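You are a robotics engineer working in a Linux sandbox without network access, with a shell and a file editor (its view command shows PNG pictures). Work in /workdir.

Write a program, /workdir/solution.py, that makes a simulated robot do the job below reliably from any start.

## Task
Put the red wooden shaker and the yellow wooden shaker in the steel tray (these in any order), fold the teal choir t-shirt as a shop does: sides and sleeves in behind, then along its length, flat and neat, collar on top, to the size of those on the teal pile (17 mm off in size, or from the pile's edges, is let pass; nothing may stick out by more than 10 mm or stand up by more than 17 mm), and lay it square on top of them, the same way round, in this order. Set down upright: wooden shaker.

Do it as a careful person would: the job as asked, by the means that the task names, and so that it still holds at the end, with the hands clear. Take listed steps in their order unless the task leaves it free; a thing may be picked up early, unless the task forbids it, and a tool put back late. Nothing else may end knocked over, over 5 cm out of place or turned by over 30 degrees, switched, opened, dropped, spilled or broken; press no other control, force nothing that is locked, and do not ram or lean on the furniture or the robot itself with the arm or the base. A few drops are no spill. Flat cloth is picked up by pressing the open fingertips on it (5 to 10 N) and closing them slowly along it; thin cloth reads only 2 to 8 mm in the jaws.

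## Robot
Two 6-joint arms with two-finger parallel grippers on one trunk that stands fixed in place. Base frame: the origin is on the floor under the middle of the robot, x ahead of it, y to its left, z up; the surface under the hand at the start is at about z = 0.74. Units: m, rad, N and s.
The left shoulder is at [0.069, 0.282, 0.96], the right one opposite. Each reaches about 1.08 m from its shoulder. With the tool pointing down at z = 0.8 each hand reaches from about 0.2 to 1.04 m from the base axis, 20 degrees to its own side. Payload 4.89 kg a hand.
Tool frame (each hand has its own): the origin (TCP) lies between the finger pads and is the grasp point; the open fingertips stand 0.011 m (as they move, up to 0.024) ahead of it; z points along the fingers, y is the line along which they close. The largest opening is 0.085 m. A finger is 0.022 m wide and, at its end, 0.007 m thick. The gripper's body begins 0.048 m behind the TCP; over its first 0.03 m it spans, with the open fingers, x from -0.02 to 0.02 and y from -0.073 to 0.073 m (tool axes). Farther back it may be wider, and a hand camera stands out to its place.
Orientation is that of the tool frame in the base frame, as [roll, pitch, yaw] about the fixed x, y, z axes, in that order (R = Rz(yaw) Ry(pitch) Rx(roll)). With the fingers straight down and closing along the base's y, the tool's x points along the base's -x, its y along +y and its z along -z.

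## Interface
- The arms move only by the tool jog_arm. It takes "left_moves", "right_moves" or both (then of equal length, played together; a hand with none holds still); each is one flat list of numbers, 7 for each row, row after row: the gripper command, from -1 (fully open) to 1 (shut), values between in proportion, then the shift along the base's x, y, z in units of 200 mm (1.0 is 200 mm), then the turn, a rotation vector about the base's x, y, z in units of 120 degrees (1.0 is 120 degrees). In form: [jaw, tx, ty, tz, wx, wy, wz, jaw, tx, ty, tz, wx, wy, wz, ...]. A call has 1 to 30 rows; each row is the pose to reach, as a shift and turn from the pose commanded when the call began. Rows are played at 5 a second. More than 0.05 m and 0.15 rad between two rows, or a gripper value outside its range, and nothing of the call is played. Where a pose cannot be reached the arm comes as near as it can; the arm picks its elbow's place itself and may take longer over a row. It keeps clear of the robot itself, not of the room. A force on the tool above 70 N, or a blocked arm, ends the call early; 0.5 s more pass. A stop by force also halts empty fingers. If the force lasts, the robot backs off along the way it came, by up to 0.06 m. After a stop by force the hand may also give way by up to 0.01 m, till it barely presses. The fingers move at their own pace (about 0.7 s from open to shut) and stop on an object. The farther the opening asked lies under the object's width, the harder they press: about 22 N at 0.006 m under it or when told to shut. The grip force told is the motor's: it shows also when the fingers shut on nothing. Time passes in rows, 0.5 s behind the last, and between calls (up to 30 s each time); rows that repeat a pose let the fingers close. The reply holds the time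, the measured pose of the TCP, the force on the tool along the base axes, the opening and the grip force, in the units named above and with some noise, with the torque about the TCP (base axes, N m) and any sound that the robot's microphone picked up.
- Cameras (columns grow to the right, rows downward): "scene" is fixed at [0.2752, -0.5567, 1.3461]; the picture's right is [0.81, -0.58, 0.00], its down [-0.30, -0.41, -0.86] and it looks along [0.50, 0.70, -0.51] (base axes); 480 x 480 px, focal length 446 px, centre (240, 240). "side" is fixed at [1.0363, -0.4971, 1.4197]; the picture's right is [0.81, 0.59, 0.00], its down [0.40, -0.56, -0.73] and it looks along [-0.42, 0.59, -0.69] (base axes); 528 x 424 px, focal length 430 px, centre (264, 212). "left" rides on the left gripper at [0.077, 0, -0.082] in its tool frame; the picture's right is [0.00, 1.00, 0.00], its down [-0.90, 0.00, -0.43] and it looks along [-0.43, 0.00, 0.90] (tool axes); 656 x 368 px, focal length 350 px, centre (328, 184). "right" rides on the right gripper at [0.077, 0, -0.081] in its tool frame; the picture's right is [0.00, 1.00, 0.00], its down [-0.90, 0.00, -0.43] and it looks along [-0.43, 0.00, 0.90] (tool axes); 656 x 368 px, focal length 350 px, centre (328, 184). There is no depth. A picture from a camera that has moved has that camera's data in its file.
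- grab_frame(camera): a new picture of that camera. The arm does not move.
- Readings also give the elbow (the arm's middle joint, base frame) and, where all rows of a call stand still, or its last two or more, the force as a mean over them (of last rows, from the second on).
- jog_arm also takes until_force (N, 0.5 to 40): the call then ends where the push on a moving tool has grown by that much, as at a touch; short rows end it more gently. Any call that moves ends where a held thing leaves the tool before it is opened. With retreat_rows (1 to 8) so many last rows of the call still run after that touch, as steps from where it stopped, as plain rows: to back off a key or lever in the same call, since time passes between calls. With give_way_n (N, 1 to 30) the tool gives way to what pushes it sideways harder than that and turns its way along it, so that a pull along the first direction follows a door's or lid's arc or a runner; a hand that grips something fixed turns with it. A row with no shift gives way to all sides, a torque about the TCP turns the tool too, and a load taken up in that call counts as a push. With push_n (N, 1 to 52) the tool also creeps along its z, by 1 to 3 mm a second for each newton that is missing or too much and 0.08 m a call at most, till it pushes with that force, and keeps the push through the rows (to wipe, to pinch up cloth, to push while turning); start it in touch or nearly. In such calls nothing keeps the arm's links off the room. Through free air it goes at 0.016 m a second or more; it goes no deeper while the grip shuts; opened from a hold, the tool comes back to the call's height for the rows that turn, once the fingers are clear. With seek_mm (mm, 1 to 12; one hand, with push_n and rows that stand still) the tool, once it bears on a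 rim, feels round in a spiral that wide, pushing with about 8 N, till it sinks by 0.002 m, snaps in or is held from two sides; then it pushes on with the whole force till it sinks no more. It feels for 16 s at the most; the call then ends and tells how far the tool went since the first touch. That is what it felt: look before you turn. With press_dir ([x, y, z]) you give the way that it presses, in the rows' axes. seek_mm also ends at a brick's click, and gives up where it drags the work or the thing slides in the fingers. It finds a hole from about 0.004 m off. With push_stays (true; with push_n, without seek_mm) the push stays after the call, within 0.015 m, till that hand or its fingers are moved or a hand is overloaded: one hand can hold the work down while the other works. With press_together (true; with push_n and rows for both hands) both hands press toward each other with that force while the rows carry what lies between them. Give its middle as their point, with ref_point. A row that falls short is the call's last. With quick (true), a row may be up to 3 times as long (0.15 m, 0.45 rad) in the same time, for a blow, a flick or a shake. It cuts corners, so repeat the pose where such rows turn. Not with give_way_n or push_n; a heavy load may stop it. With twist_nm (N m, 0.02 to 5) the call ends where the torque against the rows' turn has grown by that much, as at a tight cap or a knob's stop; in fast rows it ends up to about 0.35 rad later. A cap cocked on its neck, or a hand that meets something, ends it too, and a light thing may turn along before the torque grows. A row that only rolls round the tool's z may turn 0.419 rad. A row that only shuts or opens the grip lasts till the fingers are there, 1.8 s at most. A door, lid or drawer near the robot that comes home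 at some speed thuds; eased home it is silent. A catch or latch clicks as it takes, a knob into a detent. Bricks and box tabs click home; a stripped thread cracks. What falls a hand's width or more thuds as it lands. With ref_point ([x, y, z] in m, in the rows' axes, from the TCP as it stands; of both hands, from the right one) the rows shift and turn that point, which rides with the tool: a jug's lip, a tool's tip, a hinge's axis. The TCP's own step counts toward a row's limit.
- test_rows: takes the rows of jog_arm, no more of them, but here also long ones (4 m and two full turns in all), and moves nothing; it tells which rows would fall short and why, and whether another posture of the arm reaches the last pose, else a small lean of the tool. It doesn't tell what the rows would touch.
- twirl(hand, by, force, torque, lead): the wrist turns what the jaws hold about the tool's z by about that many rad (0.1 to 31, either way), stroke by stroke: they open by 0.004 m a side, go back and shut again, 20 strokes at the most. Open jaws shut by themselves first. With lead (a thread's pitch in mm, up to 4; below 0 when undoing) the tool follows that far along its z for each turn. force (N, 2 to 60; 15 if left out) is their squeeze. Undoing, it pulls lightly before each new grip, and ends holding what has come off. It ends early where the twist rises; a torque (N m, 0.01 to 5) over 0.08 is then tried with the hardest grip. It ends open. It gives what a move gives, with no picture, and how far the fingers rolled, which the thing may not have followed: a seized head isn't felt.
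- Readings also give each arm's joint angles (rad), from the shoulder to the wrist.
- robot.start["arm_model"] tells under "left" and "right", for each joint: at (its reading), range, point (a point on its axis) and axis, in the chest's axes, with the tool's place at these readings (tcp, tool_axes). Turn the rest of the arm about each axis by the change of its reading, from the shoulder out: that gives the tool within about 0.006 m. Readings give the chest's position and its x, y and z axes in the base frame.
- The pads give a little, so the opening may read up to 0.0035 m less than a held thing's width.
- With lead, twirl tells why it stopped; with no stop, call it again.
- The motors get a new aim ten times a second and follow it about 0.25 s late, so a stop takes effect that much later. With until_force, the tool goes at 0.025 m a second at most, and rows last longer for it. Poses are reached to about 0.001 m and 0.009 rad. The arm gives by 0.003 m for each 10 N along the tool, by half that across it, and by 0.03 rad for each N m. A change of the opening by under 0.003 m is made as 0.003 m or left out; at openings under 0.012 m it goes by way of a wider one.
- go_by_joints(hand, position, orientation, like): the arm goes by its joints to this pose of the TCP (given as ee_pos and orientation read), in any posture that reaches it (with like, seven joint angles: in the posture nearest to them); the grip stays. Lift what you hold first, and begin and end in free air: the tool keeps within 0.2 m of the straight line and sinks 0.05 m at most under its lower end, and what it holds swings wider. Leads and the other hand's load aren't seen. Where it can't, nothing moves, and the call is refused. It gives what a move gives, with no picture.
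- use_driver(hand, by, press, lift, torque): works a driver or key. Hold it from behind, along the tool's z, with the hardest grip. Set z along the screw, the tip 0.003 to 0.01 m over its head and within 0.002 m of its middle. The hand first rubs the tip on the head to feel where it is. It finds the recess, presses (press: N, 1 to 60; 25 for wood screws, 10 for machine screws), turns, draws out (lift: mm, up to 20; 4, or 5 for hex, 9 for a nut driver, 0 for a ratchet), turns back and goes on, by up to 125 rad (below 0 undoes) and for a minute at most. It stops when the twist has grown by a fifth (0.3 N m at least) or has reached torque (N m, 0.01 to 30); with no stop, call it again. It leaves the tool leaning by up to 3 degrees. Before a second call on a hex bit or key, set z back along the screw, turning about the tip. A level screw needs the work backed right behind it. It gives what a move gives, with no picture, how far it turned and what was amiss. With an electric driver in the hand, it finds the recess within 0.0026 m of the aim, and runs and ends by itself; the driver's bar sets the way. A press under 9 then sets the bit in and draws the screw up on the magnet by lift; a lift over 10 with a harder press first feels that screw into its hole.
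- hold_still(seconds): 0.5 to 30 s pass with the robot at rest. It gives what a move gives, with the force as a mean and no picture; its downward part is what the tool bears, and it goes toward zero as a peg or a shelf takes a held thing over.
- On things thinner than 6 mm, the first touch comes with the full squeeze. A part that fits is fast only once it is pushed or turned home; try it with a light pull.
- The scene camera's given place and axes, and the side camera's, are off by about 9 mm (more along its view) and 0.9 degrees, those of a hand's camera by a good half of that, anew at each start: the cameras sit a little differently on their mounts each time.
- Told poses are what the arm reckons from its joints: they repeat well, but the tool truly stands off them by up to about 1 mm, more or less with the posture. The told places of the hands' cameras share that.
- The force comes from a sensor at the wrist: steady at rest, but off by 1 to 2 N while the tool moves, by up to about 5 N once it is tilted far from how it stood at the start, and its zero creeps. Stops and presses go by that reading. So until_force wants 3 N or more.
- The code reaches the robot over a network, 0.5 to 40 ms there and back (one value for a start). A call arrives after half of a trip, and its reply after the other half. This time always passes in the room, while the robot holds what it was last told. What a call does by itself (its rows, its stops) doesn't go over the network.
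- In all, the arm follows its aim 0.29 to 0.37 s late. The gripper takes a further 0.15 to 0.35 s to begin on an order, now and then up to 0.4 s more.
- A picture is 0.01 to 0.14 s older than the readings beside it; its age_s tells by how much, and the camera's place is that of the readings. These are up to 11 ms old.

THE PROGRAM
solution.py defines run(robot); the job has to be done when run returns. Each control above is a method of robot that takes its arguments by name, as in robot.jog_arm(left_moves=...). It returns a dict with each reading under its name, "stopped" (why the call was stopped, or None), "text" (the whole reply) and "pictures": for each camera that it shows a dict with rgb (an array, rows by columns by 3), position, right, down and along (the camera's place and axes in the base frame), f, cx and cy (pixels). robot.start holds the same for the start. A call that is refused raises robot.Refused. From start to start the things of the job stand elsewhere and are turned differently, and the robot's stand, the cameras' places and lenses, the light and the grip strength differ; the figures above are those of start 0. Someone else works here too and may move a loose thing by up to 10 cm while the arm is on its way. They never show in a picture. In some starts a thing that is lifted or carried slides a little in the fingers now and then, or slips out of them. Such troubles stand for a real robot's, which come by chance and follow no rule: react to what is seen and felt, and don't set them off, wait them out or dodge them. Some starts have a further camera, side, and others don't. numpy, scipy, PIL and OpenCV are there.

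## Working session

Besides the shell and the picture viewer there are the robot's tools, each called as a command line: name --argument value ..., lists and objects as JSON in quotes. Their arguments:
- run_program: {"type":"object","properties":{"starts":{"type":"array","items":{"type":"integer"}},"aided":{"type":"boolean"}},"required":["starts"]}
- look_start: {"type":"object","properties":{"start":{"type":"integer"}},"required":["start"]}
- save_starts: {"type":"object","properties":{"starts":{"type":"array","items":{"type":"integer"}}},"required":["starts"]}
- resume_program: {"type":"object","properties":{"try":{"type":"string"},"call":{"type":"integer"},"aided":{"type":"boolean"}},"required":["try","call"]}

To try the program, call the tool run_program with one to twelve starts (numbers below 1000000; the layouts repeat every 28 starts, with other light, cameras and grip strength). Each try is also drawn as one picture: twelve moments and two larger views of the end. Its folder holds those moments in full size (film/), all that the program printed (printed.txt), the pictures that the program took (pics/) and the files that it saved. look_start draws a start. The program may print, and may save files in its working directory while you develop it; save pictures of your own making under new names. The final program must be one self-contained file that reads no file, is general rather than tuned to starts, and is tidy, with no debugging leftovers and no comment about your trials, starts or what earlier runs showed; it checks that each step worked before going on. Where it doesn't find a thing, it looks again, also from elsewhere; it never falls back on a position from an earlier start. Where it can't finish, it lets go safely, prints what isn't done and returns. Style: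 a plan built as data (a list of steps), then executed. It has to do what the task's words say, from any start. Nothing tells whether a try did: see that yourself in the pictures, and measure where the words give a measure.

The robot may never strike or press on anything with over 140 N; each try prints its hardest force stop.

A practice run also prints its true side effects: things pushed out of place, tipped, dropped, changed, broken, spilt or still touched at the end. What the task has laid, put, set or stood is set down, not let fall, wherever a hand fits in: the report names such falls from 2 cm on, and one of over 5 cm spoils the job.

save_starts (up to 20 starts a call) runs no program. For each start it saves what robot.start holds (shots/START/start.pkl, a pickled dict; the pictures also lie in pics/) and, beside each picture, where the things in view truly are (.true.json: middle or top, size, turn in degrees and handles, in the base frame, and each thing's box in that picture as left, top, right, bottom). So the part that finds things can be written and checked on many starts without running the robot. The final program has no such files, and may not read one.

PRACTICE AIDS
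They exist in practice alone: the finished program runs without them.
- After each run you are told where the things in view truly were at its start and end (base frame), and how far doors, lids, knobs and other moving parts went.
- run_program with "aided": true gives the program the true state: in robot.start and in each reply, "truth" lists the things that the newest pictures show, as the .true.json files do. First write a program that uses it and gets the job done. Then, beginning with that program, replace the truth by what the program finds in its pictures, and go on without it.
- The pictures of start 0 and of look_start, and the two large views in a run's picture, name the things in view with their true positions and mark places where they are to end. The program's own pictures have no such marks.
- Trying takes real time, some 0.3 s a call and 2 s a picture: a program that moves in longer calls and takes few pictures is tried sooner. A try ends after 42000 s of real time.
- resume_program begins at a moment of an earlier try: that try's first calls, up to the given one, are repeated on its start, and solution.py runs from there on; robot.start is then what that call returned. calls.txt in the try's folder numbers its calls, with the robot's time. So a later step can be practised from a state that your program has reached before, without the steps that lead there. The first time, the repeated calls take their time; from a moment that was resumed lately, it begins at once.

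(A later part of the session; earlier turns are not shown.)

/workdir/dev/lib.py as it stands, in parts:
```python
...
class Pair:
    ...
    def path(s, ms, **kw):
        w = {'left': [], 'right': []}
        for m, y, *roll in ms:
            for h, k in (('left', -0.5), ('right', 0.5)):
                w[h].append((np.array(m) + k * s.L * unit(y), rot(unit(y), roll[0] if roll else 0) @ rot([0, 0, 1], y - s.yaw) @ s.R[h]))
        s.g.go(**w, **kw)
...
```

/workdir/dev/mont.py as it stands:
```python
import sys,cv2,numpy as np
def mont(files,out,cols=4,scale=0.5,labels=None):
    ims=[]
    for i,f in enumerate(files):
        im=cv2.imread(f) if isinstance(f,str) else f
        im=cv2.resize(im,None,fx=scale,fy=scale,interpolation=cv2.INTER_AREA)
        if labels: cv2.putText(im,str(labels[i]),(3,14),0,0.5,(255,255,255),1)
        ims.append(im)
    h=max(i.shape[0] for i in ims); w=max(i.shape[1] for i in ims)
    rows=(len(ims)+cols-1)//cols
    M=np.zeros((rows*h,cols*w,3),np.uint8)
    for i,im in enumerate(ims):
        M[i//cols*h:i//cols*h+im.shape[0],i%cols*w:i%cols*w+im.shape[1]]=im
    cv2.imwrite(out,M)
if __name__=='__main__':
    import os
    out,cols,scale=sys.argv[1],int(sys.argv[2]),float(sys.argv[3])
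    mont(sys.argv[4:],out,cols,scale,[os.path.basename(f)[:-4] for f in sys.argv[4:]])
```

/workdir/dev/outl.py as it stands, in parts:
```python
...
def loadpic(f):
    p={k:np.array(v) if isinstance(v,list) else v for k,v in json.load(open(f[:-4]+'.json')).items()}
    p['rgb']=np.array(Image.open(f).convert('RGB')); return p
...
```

View /workdir/runs/019_start0/film.png

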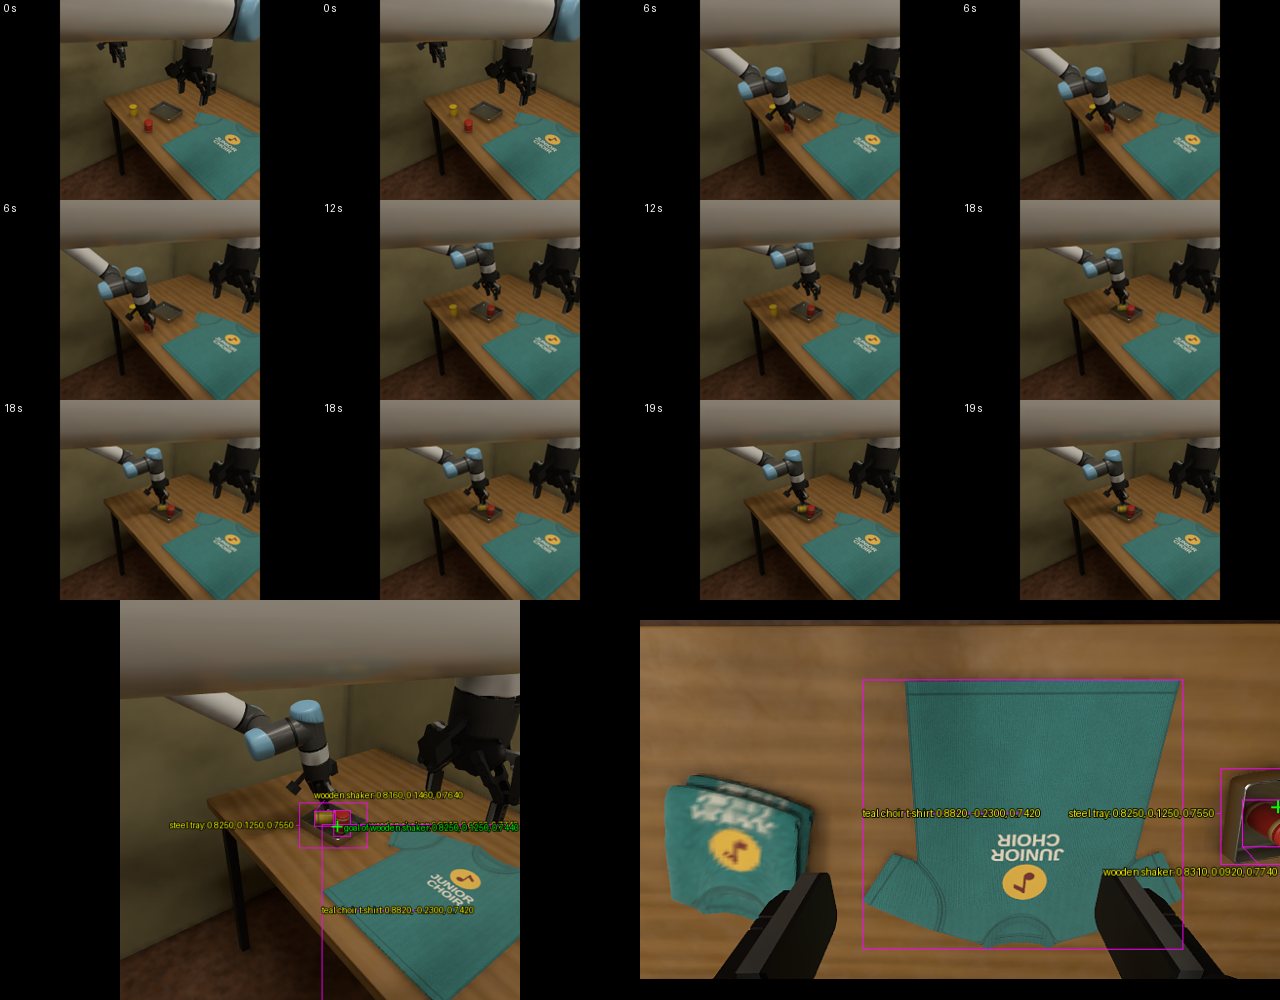

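```bash
cd /workdir
cat dev/o.py; cat dev/v.py; for s in 27 9 1 8 13 14 6 2 19 23 24; do echo == $s; ls runs/019_start$s/pics/*.png | xargs -n1 basename | tr '\n' ' ' | cut -c 50-; echo; grep -E "SHORT|STOP|REACH|bite" runs/019_start$s/log.txt | cut -c1-400; done
```

```text
# usage: o.py run:pic:z:cx:cy:half ...  rectified top views with 2cm dots
import sys,glob; sys.path.insert(0,'/workdir/dev')
import numpy as np,cv2
from outl import loadpic
ims=[]
N=700 if len(sys.argv)<=3 else 500
for a in sys.argv[1:]:
    r,n,z,cx,cy,h=a.split(':'); z,cx,cy,h=map(float,(z,cx,cy,h))
    p=loadpic(glob.glob(f'/workdir/runs/{r}*/pics/{int(n):03d}_*.png')[0])
    res=2*h/N
    Y,X=np.meshgrid(cy+h-res*np.arange(N),cx+h-res*np.arange(N))
    d=np.stack([X,Y,np.full_like(X,z)],-1)-p['position']; w=d@p['along']
    im=cv2.remap(p['rgb'],(p['cx']+p['f']*(d@p['right'])/w).astype('f4'),(p['cy']+p['f']*(d@p['down'])/w).astype('f4'),cv2.INTER_CUBIC)[...,::-1].copy()
    im=cv2.convertScaleAbs(im,alpha=1.3)
    for x in np.arange(np.ceil((cx-h)/0.05)*0.05,cx+h,0.05):
        rr=int((cx+h-x)/res); cv2.putText(im,'%.2f'%x,(0,rr+4),0,0.4,(255,255,255))
        for y in np.arange(np.ceil((cy-h)/0.05)*0.05,cy+h,0.05):
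            c=int((cy+h-y)/res); cv2.circle(im,(c,rr),1,(255,255,255),-1); cv2.putText(im,'%.2f'%y,(c-18,N-4),0,0.35,(255,255,255))
    ims.append(im)
while len(ims)>3 and len(ims)%3: ims.append(np.zeros_like(ims[0]))
cv2.imwrite('/workdir/dev/m.png',np.hstack(ims) if len(ims)<=3 else np.vstack([np.hstack(ims[i:i+3]) for i in range(0,len(ims),3)]))
# usage: v.py run_prefix cols scale [first [last]] : montage of a run's pictures into dev/m.png
import sys,glob,os
sys.path.insert(0,'/workdir/dev')
from mont import mont
d=sorted(glob.glob(f'/workdir/runs/{sys.argv[1]}*'))[0]
fs=[f for f in sorted(glob.glob(d+'/pics/*.png')) if not os.path.basename(f).startswith('000')]
a=int(sys.argv[4]) if len(sys.argv)>4 else 0; b=int(sys.argv[5]) if len(sys.argv)>5 else 999
fs=[f for f in fs if a<=int(os.path.basename(f)[:3])<=b]
if os.path.exists('/workdir/dev/m.png'): os.remove('/workdir/dev/m.png')
mont(fs,'/workdir/dev/m.png',int(sys.argv[2]),float(sys.argv[3]),[os.path.basename(f)[:-4] for f in fs])
== 27
.png 002_left.png 020_right.png 028_left.png 032_left.png 034_side.png 040_right.png 045_left.png 047_left.png 052_right.png 058_left.png 059_right.png 061_right.png 064_right.png 065_left.png 067_right.png 072_right.png 

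{'bite': 0.011, 'open': 0.028, 'sweep': 0}
== 9
.png 002_left.png 020_right.png 027_left.png 031_left.png 034_side.png 040_right.png 046_left.png 048_left.png 053_right.png 059_left.png 060_right.png 062_right.png 065_right.png 066_left.png 068_right.png 073_right.png 

{'bite': 0.018, 'open': 0.036, 'sweep': 0}
== 1
.png 002_left.png 020_right.png 027_left.png 031_left.png 034_side.png 040_right.png 045_left.png 047_left.png 052_right.png 058_left.png 059_right.png 061_right.png 063_right.png 064_left.png 067_right.png 072_right.png 

{'bite': 0.018, 'open': 0.036, 'sweep': 0}
== 8
.png 002_left.png 020_right.png 028_left.png 032_left.png 034_side.png 040_right.png 046_left.png 048_left.png 053_right.png 059_left.png 060_right.png 062_right.png 065_right.png 066_left.png 068_right.png 073_right.png 

{'bite': 0.018, 'open': 0.036, 'sweep': 1}
== 13
.png 002_left.png 020_right.png 027_left.png 031_left.png 034_side.png 040_right.png 045_left.png 048_left.png 053_right.png 058_left.png 059_right.png 061_right.png 064_right.png 065_left.png 067_right.png 072_right.png 

{'bite': 0.011, 'open': 0.028, 'sweep': 1}
STOP stopped in row 7 (left hand): the held thing left the tool; the commanded pose is now the measured one
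== 14
.png 002_left.png 020_right.png 027_left.png 032_left.png 034_side.png 040_right.png 045_left.png 048_left.png 053_right.png 058_left.png 059_right.png 061_right.png 063_right.png 064_left.png 067_right.png 072_right.png 

{'bite': 0.011, 'open': 0.028, 'sweep': 0}
STOP stopped in row 4 (right hand): the held thing left the tool; the commanded pose is now the measured one
== 6
.png 002_left.png 020_right.png 028_left.png 032_left.png 035_side.png 041_right.png 047_left.png 049_left.png 054_right.png 060_left.png 061_right.png 063_right.png 066_right.png 067_left.png 069_right.png 074_right.png 

{'bite': 0.018, 'open': 0.036, 'sweep': 0}
STOP stopped in row 5 (left hand): the held thing left the tool; the commanded pose is now the measured one
== 2
.png 002_left.png 020_right.png 027_left.png 032_left.png 034_side.png 040_right.png 045_left.png 047_left.png 053_right.png 

{'bite': 0.011, 'open': 0.028, 'sweep': 1}
SHORT left ['clock: 87.4', 'left hand out of reach, approached as far as the arm can: row 3 (row 3: the arm would meet the other arm; short by 0.005 m and 0.0 rad)', "left joints allow a turn about the tool's z of: [0.0, 0.0]", "right joints allow a turn about the tool's z of: [2.443, -3.491]"]
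== 19
.png 002_left.png 020_right.png 028_left.png 032_left.png 034_side.png 039_right.png 045_left.png 047_left.png 053_right.png 058_left.png 059_right.png 061_right.png 

{'bite': 0.011, 'open': 0.028, 'sweep': 1}
STOP stopped in row 4 (right hand): the held thing left the tool; the commanded pose is now the measured one
SHORT left ['clock: 95.9', 'left hand out of reach, approached as far as the arm can: row 5 (row 5: the arm would meet the other arm; short by 0.01 m and 0.0 rad)', "left joints allow a turn about the tool's z of: [3.316, -2.618]", "right joints allow a turn about the tool's z of: [2.618, -3.316]"]
== 23
.png 002_left.png 019_right.png 027_left.png 032_left.png 034_side.png 040_right.png 045_left.png 048_left.png 053_right.png 058_left.png 059_right.png 061_right.png 064_right.png 065_left.png 

{'bite': 0.018, 'open': 0.036, 'sweep': 1}
SHORT left ['clock: 98.0', 'left hand out of reach, approached as far as the arm can: row 2 (row 2: the arm would meet the other arm; short by 0.024 m and 0.0 rad)', "left joints allow a turn about the tool's z of: [0.349, -2.618]", "right joints allow a turn about the tool's z of: [2.793, -3.316]"]
== 24
.png 002_left.png 020_right.png 027_left.png 031_left.png 034_side.png 040_right.png 045_left.png 047_left.png 052_right.png 

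{'bite': 0.018, 'open': 0.036, 'sweep': 1}
```

```bash
cd /workdir; cat > dev/st.py <<'E'
# usage: st.py RUN k starts z cx cy half : k-th last/first picture of several starts, rectified
import sys,glob,os; sys.path.insert(0,'/workdir/dev')
import numpy as np,cv2
from outl import loadpic
run,k=sys.argv[1],int(sys.argv[2]); starts=sys.argv[3].split(','); z,cx,cy,h=map(float,sys.argv[4:8])
cols=int(sys.argv[8]) if len(sys.argv)>8 else 4
N=1600//cols
ims=[]
for s in starts:
    fs=[f for f in sorted(glob.glob(f'/workdir/runs/{run}_start{s}/pics/*.png')) if not os.path.basename(f).startswith('000')]
    if k>=len(fs): continue
    p=loadpic(fs[k]); res=2*h/N
    x0,y0=cx,cy
    if cx==0:
        t=(z-p['position'][2])/p['along'][2]; x0,y0=(p['position']+t*p['along'])[:2]
    Y,X=np.meshgrid(y0+h-res*np.arange(N),x0+h-res*np.arange(N))
    d=np.stack([X,Y,np.full_like(X,z)],-1)-p['position']; w=d@p['along']
    im=cv2.remap(p['rgb'],(p['cx']+p['f']*(d@p['right'])/w).astype('f4'),(p['cy']+p['f']*(d@p['down'])/w).astype('f4'),cv2.INTER_CUBIC)[...,::-1].copy()
    im=cv2.convertScaleAbs(im,alpha=1.3)
    for x in np.arange(np.ceil((x0-h)/0.05)*0.05,x0+h,0.05):
        rr=int((x0+h-x)/res); cv2.putText(im,'%.2f'%x,(0,rr+4),0,0.33,(255,255,255))
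        for y in np.arange(np.ceil((y0-h)/0.05)*0.05,y0+h,0.05):
            c=int((y0+h-y)/res); cv2.circle(im,(c,rr),1,(255,255,255),-1)
            if round(y/0.05)%2==0: cv2.putText(im,'%.1f'%y,(c-14,N-4),0,0.35,(255,255,255))
    cv2.putText(im,s+' '+os.path.basename(fs[k])[:-4],(40,14),0,0.5,(0,255,255))
    ims.append(im)
while len(ims)%cols: ims.append(np.zeros_like(ims[0]))
cv2.imwrite('/workdir/dev/m.png',np.vstack([np.hstack(ims[i:i+cols]) for i in range(0,len(ims),cols)]))
E
python3 dev/st.py 019 5 27,14,2,19,13,9,1,6,24,8,23 0.745 0.82 -0.19 0.28
```

```text
(no output)
```

View /workdir/dev/m.png

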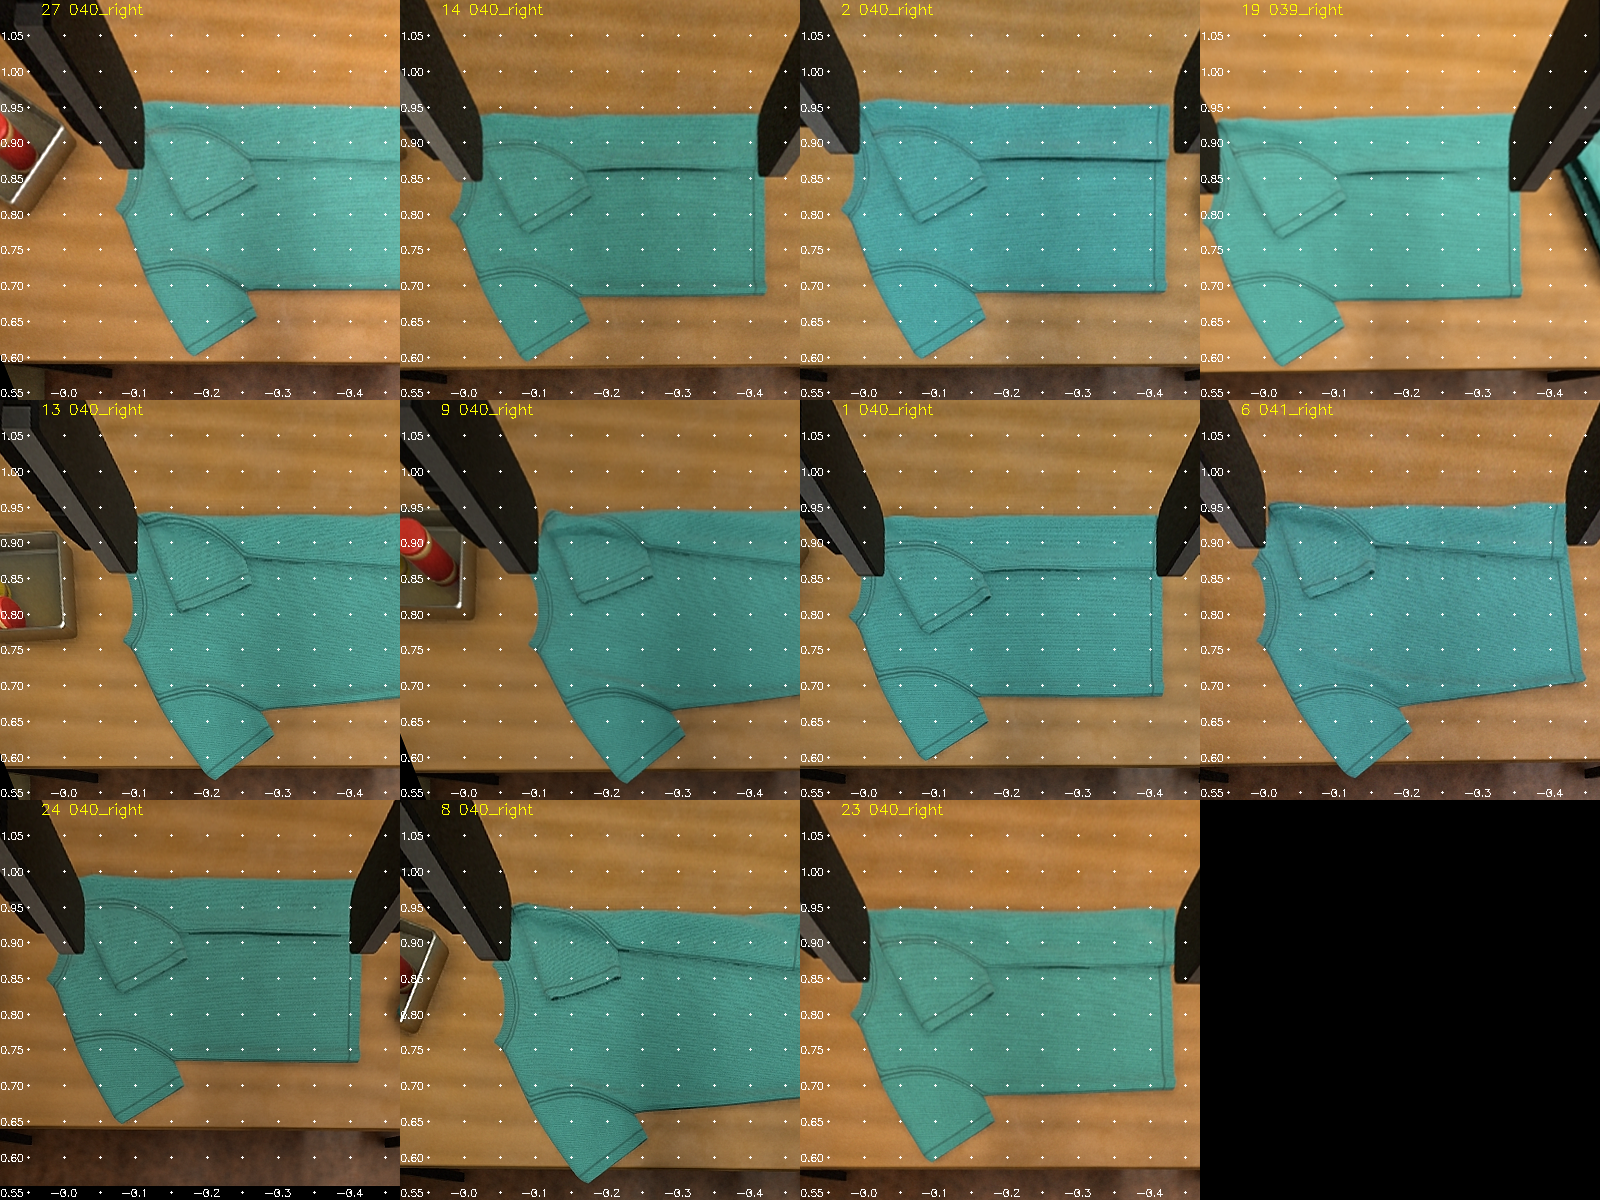

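```bash
cd /workdir; python3 dev/st.py 019 8 27,14,2,19,13,9,1,6,24,8,23 0.748 0.85 -0.21 0.27
```

```text
(no output)
```

View /workdir/dev/m.png

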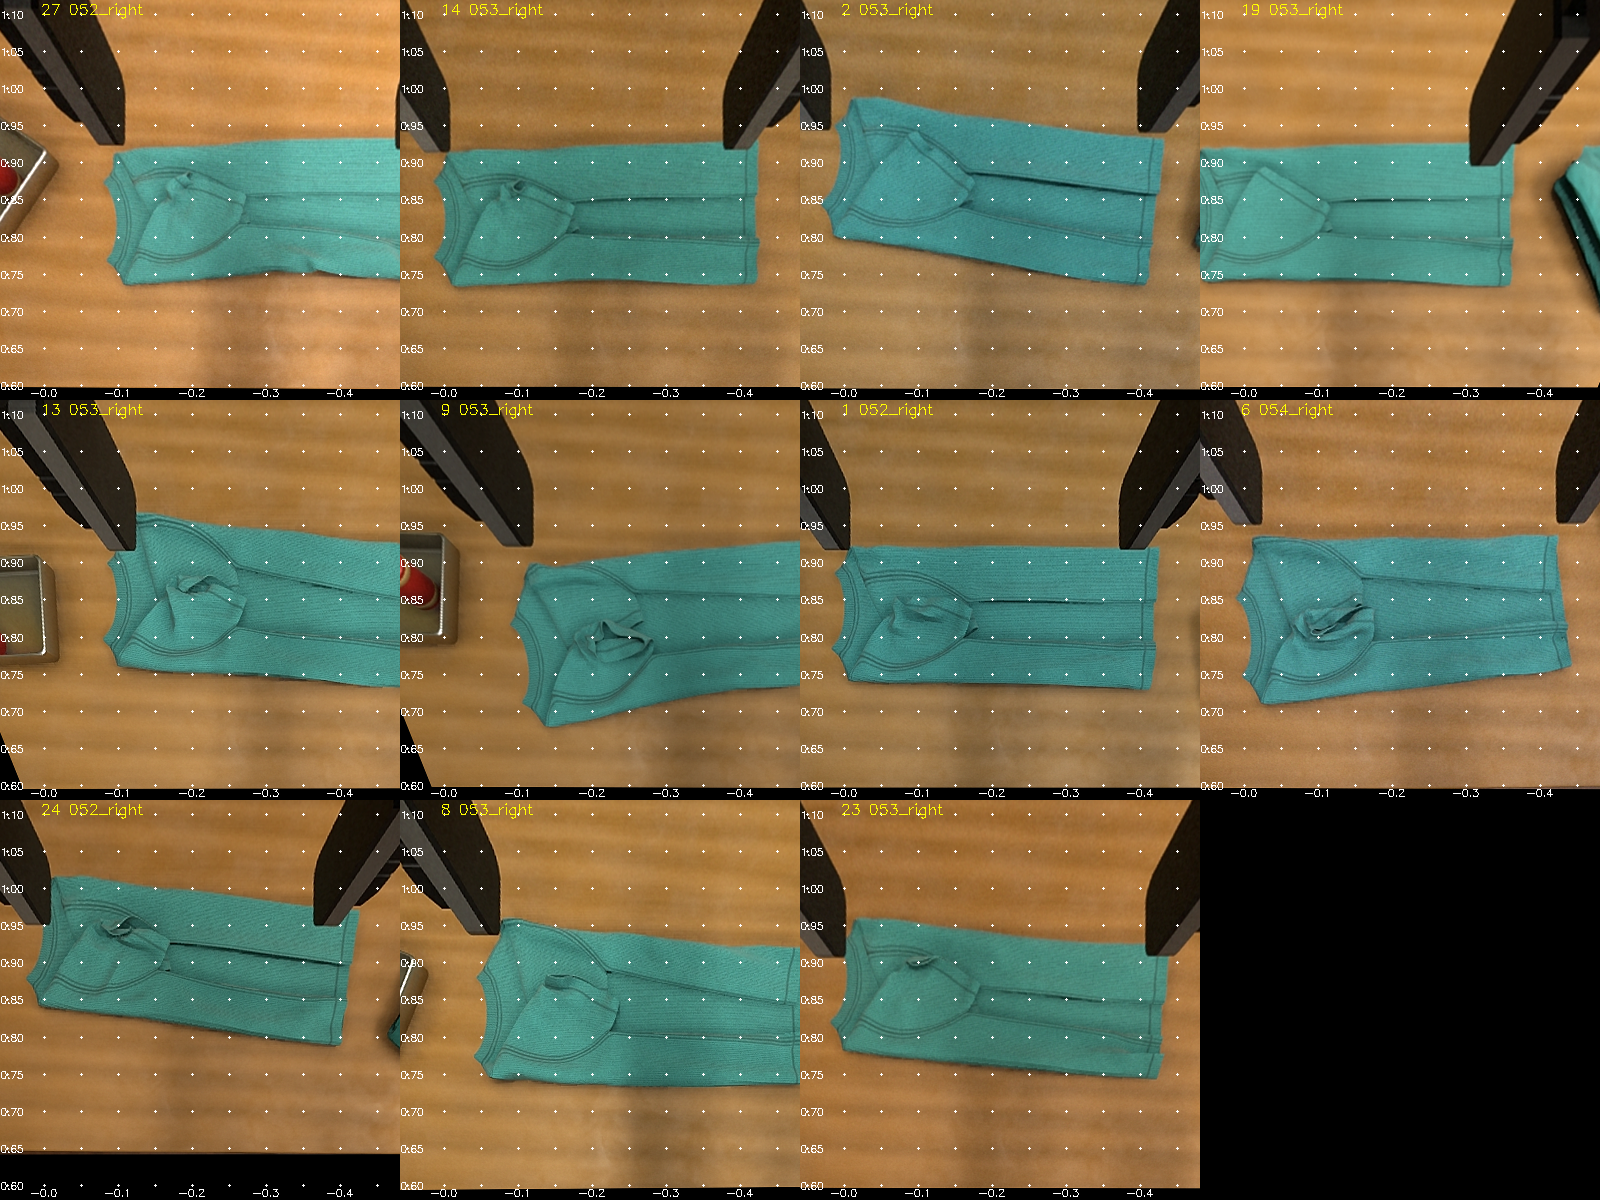

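```bash
cd /workdir
python3 dev/st.py 019 15 27,14,13,9,1,6,8 0.76 0 0 0.17
```

```text
(no output)
```

View /workdir/dev/m.png

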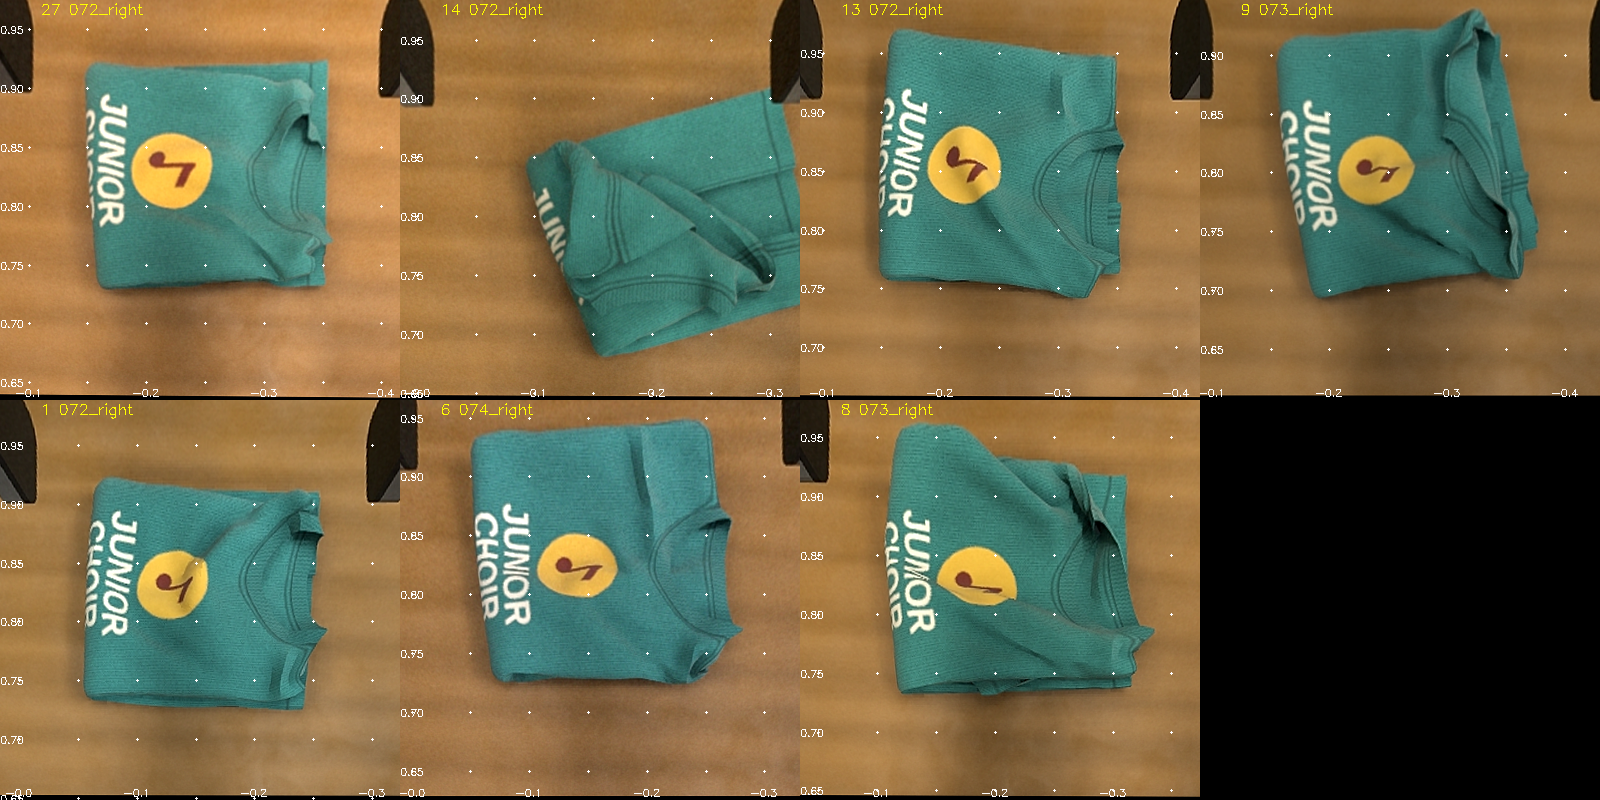

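```bash
cd /workdir; python3 - <<'E'
import sys; sys.path.insert(0,'dev')
from mont import mont
fs=['runs/019_start27/pics/'+f for f in ['045_left.png','047_left.png','058_left.png','059_right.png','061_right.png','064_right.png','065_left.png','067_right.png']]+['runs/019_start14/pics/059_right.png']
mont(fs,'dev/m.png',3,0.8,[f[9:] for f in fs])
E
for s in 27 14 19; do echo == $s; tail -n +10 runs/019_start$s/log.txt | cut -c1-230; done
```

```text
== 27
[24] pinched t=42.8 real=621 l: [0.7948, -0.1655, 0.7673] w=0.0036 F=[-1.7, -0.5, 7.5] r: [0.4226, -0.243, 0.7765] w=0.0036 F=[0.7, 0.0, 0.2] stopped= None
[26] high t=46.6 real=767 l: [0.47, -0.1129, 1.1088] w=0.0032 F=[0.6, -0.8, 0.0] r: [0.4698, -0.501, 1.1144] w=0.0036 F=[0.2, 0.7, -0.7] stopped= None
[28] laid t=52.9 real=992 l: [0.917, -0.1082, 0.7706] w=0.0032 F=[-0.1, -0.2, 0.8] r: [0.9246, -0.5023, 0.7721] w=0.0036 F=[-0.1, 1.0, 0.2] stopped= None
[30] fold1 t=59.0 real=1090 l: [0.6401, 0.1564, 0.9484] w=0.0304 F=[0.5, 0.0, 0.9] r: [0.6096, -0.3079, 1.1006] w=0.0852 F=[-0.5, -0.3, 0.2] stopped= None
   shirt ([[0.864, -0.513, 0.748], [0.691, -0.513, 0.742], [0.604, -0.17, 0.741], [0.793, -0.168, 0.745]], [0.855, -0.086, 0.742], 0.761)
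heading 90.00920248897762
[33] pressed t=63.5 real=1110 l: [0.6191, -0.1783, 0.766] w=0.0272 F=[-0.4, 0.6, 4.3] r: [0.7067, -0.4933, 0.766] w=0.0284 F=[0.3, -0.2, 2.2] stopped= None
[34] pinched t=67.2 real=1238 l: [0.6192, -0.1784, 0.7662] w=0.002 F=[1.0, -0.3, 6.6] r: [0.7073, -0.4928, 0.7658] w=0.0028 F=[0.2, -1.1, 6.2] stopped= None
[36] over t=70.8 real=1367 l: [0.8551, -0.1733, 0.775] w=0.002 F=[-0.4, 0.3, 1.4] r: [0.7725, -0.4928, 0.7756] w=0.0028 F=[-0.1, 0.7, 0.6] stopped= None
[40] fold2 t=76.8 real=1447 l: [0.6394, 0.1341, 0.9502] w=0.05 F=[0.5, -0.4, 0.3] r: [0.69, -0.2852, 1.0804] w=0.0828 F=[-0.1, 0.1, 0.3] stopped= None
   shirt ([[0.854, -0.515, 0.748], [0.777, -0.509, 0.762], [0.862, -0.182, 0.769], [0.764, -0.178, 0.745]], [0.82, -0.092, 0.742], 0.769)
[43] pressed t=80.8 real=1464 l: [0.7304, -0.106, 0.7687] w=0.034 F=[-0.3, 0.1, -0.5] r: [0.8974, -0.1078, 0.7674] w=0.0344 F=[-0.7, -0.8, 2.4] stopped= None
[44] pinched t=88.7 real=1680 l: [0.7304, -0.1061, 0.766] w=0.0024 F=[-0.4, 1.0, 7.1] r: [0.8977, -0.1079, 0.7679] w=0.0068 F=[-0.6, -0.5, 7.2] stopped= None
[47] drawn t=91.3 real=1749 l: [0.732, 0.0092, 0.8775] w=0.0024 F=[0.0, -0.5, -0.5] r: [0.8953, 0.0066, 0.8803] w=0.0028 F=[-0.2, -1.3, 0.0] stopped= None
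   shirt ([[0.851, -0.347, 0.748], [0.778, -0.34, 0.762], [0.859, -0.038, 0.807], [0.771, -0.025, 0.805]], [0.825, 0.023, 0.862], 0.869)
[49] top t=93.8 real=1816 l: [0.7294, -0.2133, 0.8913] w=0.0024 F=[0.5, 0.1, 0.1] r: [0.897, -0.2159, 0.8941] w=0.0028 F=[0.3, 0.4, 0.8] stopped= None
   shirt ([[0.851, -0.347, 0.748], [0.776, -0.339, 0.762], [0.81, -0.243, 0.766], [0.769, -0.213, 0.808]], [0.821, -0.204, 0.876], 0.888)
[52] down t=95.8 real=1880 l: [0.7274, -0.3128, 0.7837] w=0.0024 F=[0.6, 0.6, 0.5] r: [0.8953, -0.3156, 0.7873] w=0.0032 F=[0.1, -0.2, 0.9] stopped= None
   shirt ([[0.853, -0.355, 0.748], [0.775, -0.348, 0.761], [0.839, -0.264, 0.745], [0.769, -0.268, 0.759]], [0.819, -0.308, 0.774], 0.785)
[56] fold3 t=102.6 real=1965 l: [0.6393, 0.1352, 0.95] w=0.05 F=[0.5, 0.2, 0.0] r: [0.7279, -0.2443, 0.9999] w=0.0848 F=[0.1, 0.1, -0.4] stopped= None
   shirt ([[0.853, -0.355, 0.748], [0.774, -0.35, 0.758], [0.839, -0.263, 0.745], [0.768, -0.266, 0.762]], [0.816, -0.345, 0.746], 0.781)
== 14
[24] pinched t=44.6 real=680 l: [0.8632, -0.0528, 0.7667] w=0.0036 F=[-1.3, 0.8, 6.5] r: [0.4881, -0.1267, 0.7767] w=0.0036 F=[0.2, 0.5, -0.4] stopped= None
[26] high t=48.1 real=832 l: [0.47, -0.0194, 1.1087] w=0.0036 F=[0.0, -0.1, -0.6] r: [0.4702, -0.4082, 1.1144] w=0.0036 F=[-0.1, 0.7, -0.4] stopped= None
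[28] laid t=53.5 real=1013 l: [0.9212, -0.0183, 0.772] w=0.0036 F=[-0.7, 0.0, -1.0] r: [0.9247, -0.4083, 0.7716] w=0.0036 F=[0.2, 0.2, 1.0] stopped= None
[30] fold1 t=59.2 real=1080 l: [0.6412, 0.2497, 0.9496] w=0.0297 F=[0.1, 0.1, -0.7] r: [0.6107, -0.2141, 1.099] w=0.0852 F=[0.4, 0.0, 0.4] stopped= None
   shirt ([[0.863, -0.422, 0.748], [0.687, -0.42, 0.743], [0.604, -0.073, 0.741], [0.783, -0.077, 0.746]], [0.854, 0.009, 0.742], 0.76)
heading 89.7498956277551
[33] pressed t=65.1 real=1117 l: [0.6188, -0.0811, 0.7661] w=0.0252 F=[-0.2, 0.6, 5.1] r: [0.7026, -0.4002, 0.7659] w=0.0285 F=[-0.5, 0.3, 3.5] stopped= None
[34] pinched t=69.1 real=1254 l: [0.6196, -0.0819, 0.7662] w=0.0021 F=[-0.9, 1.2, 7.1] r: [0.7031, -0.4001, 0.7662] w=0.0033 F=[0.4, 0.4, 6.9] stopped= None
[36] over t=73.4 real=1387 l: [0.8537, -0.0816, 0.7762] w=0.0021 F=[-0.9, 0.2, 1.0] r: [0.7681, -0.4008, 0.7768] w=0.0033 F=[0.2, 1.1, 1.0] stopped= None
[40] fold2 t=80.0 real=1451 l: [0.6403, 0.2284, 0.9508] w=0.0495 F=[0.1, 0.2, -0.4] r: [0.69, -0.1912, 1.08] w=0.0852 F=[0.7, 0.3, 0.1] stopped= None
   shirt ([[0.855, -0.423, 0.748], [0.788, -0.422, 0.755], [0.862, -0.085, 0.759], [0.764, -0.082, 0.746]], [0.831, 0.006, 0.742], 0.768)
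[43] pressed t=84.7 real=1470 l: [0.7415, -0.0068, 0.7682] w=0.0357 F=[-1.6, 0.0, 1.1] r: [0.9053, -0.0107, 0.7683] w=0.0345 F=[0.4, 2.0, 1.6] stopped= None
[44] pinched t=92.9 real=1684 l: [0.7419, -0.0074, 0.7681] w=0.0021 F=[-4.1, -0.5, 7.7] r: [0.9052, -0.0107, 0.7684] w=0.006 F=[0.5, 0.1, 6.7] stopped= None
STOP stopped in row 4 (right hand): the held thing left the tool; the commanded pose is now the measured one
[47] drawn t=94.3 real=1719 l: [0.7419, 0.008, 0.8342] w=0.0021 F=[-1.8, -0.7, -1.5] r: [0.9044, 0.0029, 0.8369] w=0.0 F=[1.2, 1.1, -0.5] stopped= stopped in row 4 (right hand): the held thing left the tool; the commanded pose is 
   shirt ([[0.85, -0.384, 0.748], [0.786, -0.386, 0.755], [0.848, -0.048, 0.756], [0.752, -0.046, 0.766]], [0.814, 0.041, 0.762], 0.819)
[49] top t=96.8 real=1769 l: [0.7395, -0.1232, 0.8923] w=0.0021 F=[-2.0, 0.1, -1.2] r: [0.9024, -0.126, 0.8942] w=0.0 F=[0.4, 1.1, -0.1] stopped= None
   shirt ([[0.84, -0.321, 0.749], [0.772, -0.328, 0.756], [0.831, -0.078, 0.782], [0.755, -0.113, 0.796]], [0.735, -0.07, 0.795], 0.877)
[52] down t=99.2 real=1827 l: [0.7351, -0.2945, 0.7831] w=0.0021 F=[-1.7, 0.2, -1.1] r: [0.8985, -0.2999, 0.7865] w=0.0 F=[0.7, 0.9, -0.1] stopped= None
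   shirt ([[0.848, -0.328, 0.748], [0.779, -0.343, 0.757], [0.833, -0.199, 0.755], [0.75, -0.234, 0.752]], [0.726, -0.215, 0.769], 0.8)
[56] fold3 t=106.1 real=1900 l: [0.6396, 0.225, 0.9501] w=0.0495 F=[0.1, 0.8, -0.8] r: [0.7371, -0.1549, 1.0003] w=0.0852 F=[0.6, -0.6, 0.4] stopped= None
   shirt ([[0.848, -0.329, 0.748], [0.78, -0.344, 0.757], [0.834, -0.198, 0.755], [0.751, -0.232, 0.753]], [0.728, -0.208, 0.766], 0.798)
== 19
[24] pinched t=46.4 real=750 l: [0.8986, 0.0185, 0.7669] w=0.0053 F=[-1.0, 0.3, 7.2] r: [0.5218, -0.0389, 0.7754] w=0.0034 F=[0.7, 0.5, 0.1] stopped= None
[26] high t=50.1 real=899 l: [0.4703, 0.0392, 1.11] w=0.0034 F=[-0.4, -0.6, -0.5] r: [0.4701, -0.3486, 1.1139] w=0.0034 F=[-0.1, 1.1, -0.5] stopped= None
[28] laid t=56.3 real=1082 l: [0.9223, 0.0392, 0.7721] w=0.0034 F=[-0.4, -0.3, 0.1] r: [0.9252, -0.3483, 0.7724] w=0.0034 F=[-0.5, 1.2, -0.1] stopped= None
[30] fold1 t=61.2 real=1152 l: [0.6399, 0.3087, 0.9491] w=0.0304 F=[-0.1, 0.0, -0.3] r: [0.6095, -0.1547, 1.0992] w=0.0851 F=[-0.4, 0.4, -0.5] stopped= None
   shirt ([[0.867, -0.364, 0.748], [0.688, -0.361, 0.744], [0.603, -0.015, 0.741], [0.782, -0.017, 0.746]], [0.854, 0.07, 0.742], 0.76)
heading 89.95550322114347
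[33] pressed t=66.5 real=1176 l: [0.6179, -0.023, 0.7659] w=0.0277 F=[-2.1, 0.4, 5.6] r: [0.7046, -0.3408, 0.7653] w=0.0281 F=[-0.4, -0.1, 1.3] stopped= None
[34] pinched t=70.3 real=1324 l: [0.618, -0.0237, 0.7663] w=0.0023 F=[-1.8, 0.8, 5.9] r: [0.7047, -0.341, 0.7654] w=0.003 F=[1.4, 0.6, 6.6] stopped= None
[36] over t=73.9 real=1416 l: [0.8562, -0.0228, 0.7766] w=0.0019 F=[-1.0, -0.5, 1.0] r: [0.7698, -0.3404, 0.7762] w=0.003 F=[0.5, 0.7, 0.7] stopped= None
[40] fold2 t=80.7 real=1488 l: [0.6399, 0.2886, 0.9501] w=0.0608 F=[-0.3, 0.6, -1.0] r: [0.6906, -0.1321, 1.0809] w=0.0828 F=[0.6, 0.2, -0.1] stopped= None
   shirt ([[0.858, -0.365, 0.748], [0.788, -0.359, 0.759], [0.892, -0.025, 0.758], [0.772, -0.021, 0.746]], [0.843, 0.066, 0.742], 0.763)
[43] pressed t=84.5 real=1504 l: [0.7532, 0.055, 0.7694] w=0.0334 F=[0.1, 1.4, 1.1] r: [0.9128, 0.0475, 0.7684] w=0.0338 F=[-0.8, 0.0, 0.7] stopped= None
[44] pinched t=92.7 real=1709 l: [0.7534, 0.0539, 0.7692] w=0.003 F=[-0.7, -0.8, 7.1] r: [0.9132, 0.0476, 0.768] w=0.0 F=[-1.7, -0.1, 7.2] stopped= None
STOP stopped in row 4 (right hand): the held thing left the tool; the commanded pose is now the measured one
[47] drawn t=94.2 real=1747 l: [0.7542, 0.0703, 0.8343] w=0.003 F=[0.1, -0.5, -2.3] r: [0.9129, 0.0608, 0.8347] w=0.0 F=[-1.4, 0.1, -0.4] stopped= stopped in row 4 (right hand): the held thing left the tool; the commanded pose is 
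   shirt ([[0.852, -0.327, 0.748], [0.784, -0.322, 0.759], [0.878, 0.014, 0.757], [0.766, 0.011, 0.774]], [0.83, 0.099, 0.769], 0.819)
SHORT left ['clock: 95.9', 'left hand out of reach, approached as far as the arm can: row 5 (row 5: the arm would meet the other arm; short by 0.01 m and 0.0 rad)', "left joints allow a turn about the tool's z of: [3.316, -2.618]"
```

View /workdir/dev/m.png

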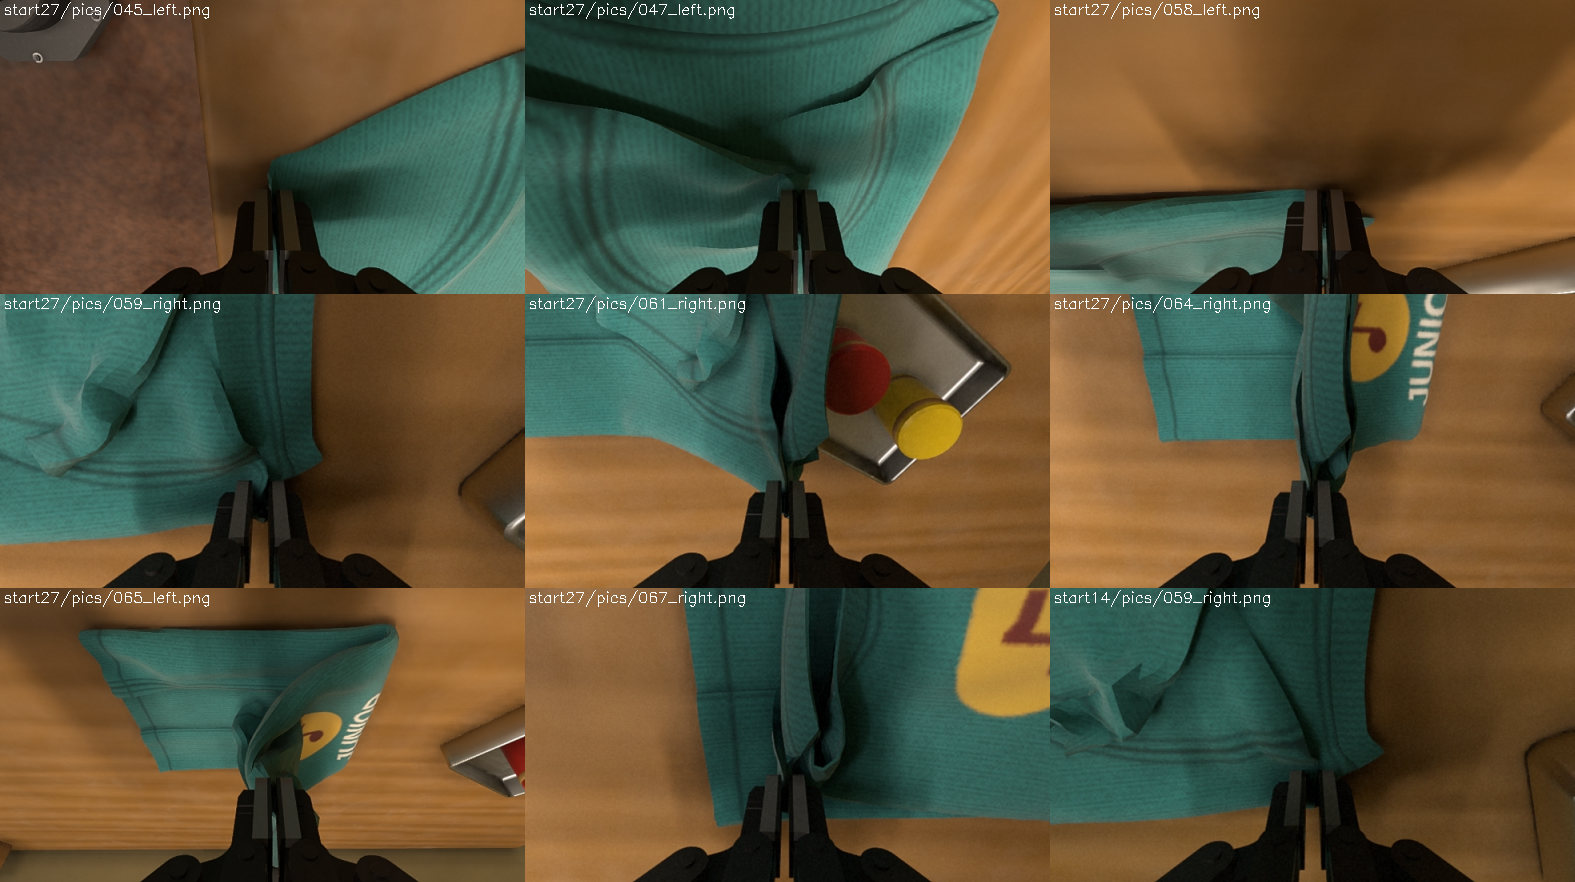

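```bash
cd /workdir; python3 dev/st.py 019 2 27,14,2,19,13,9,1,6,24,8,23 0.745 0 0 0.22
```

```text
(no output)
```

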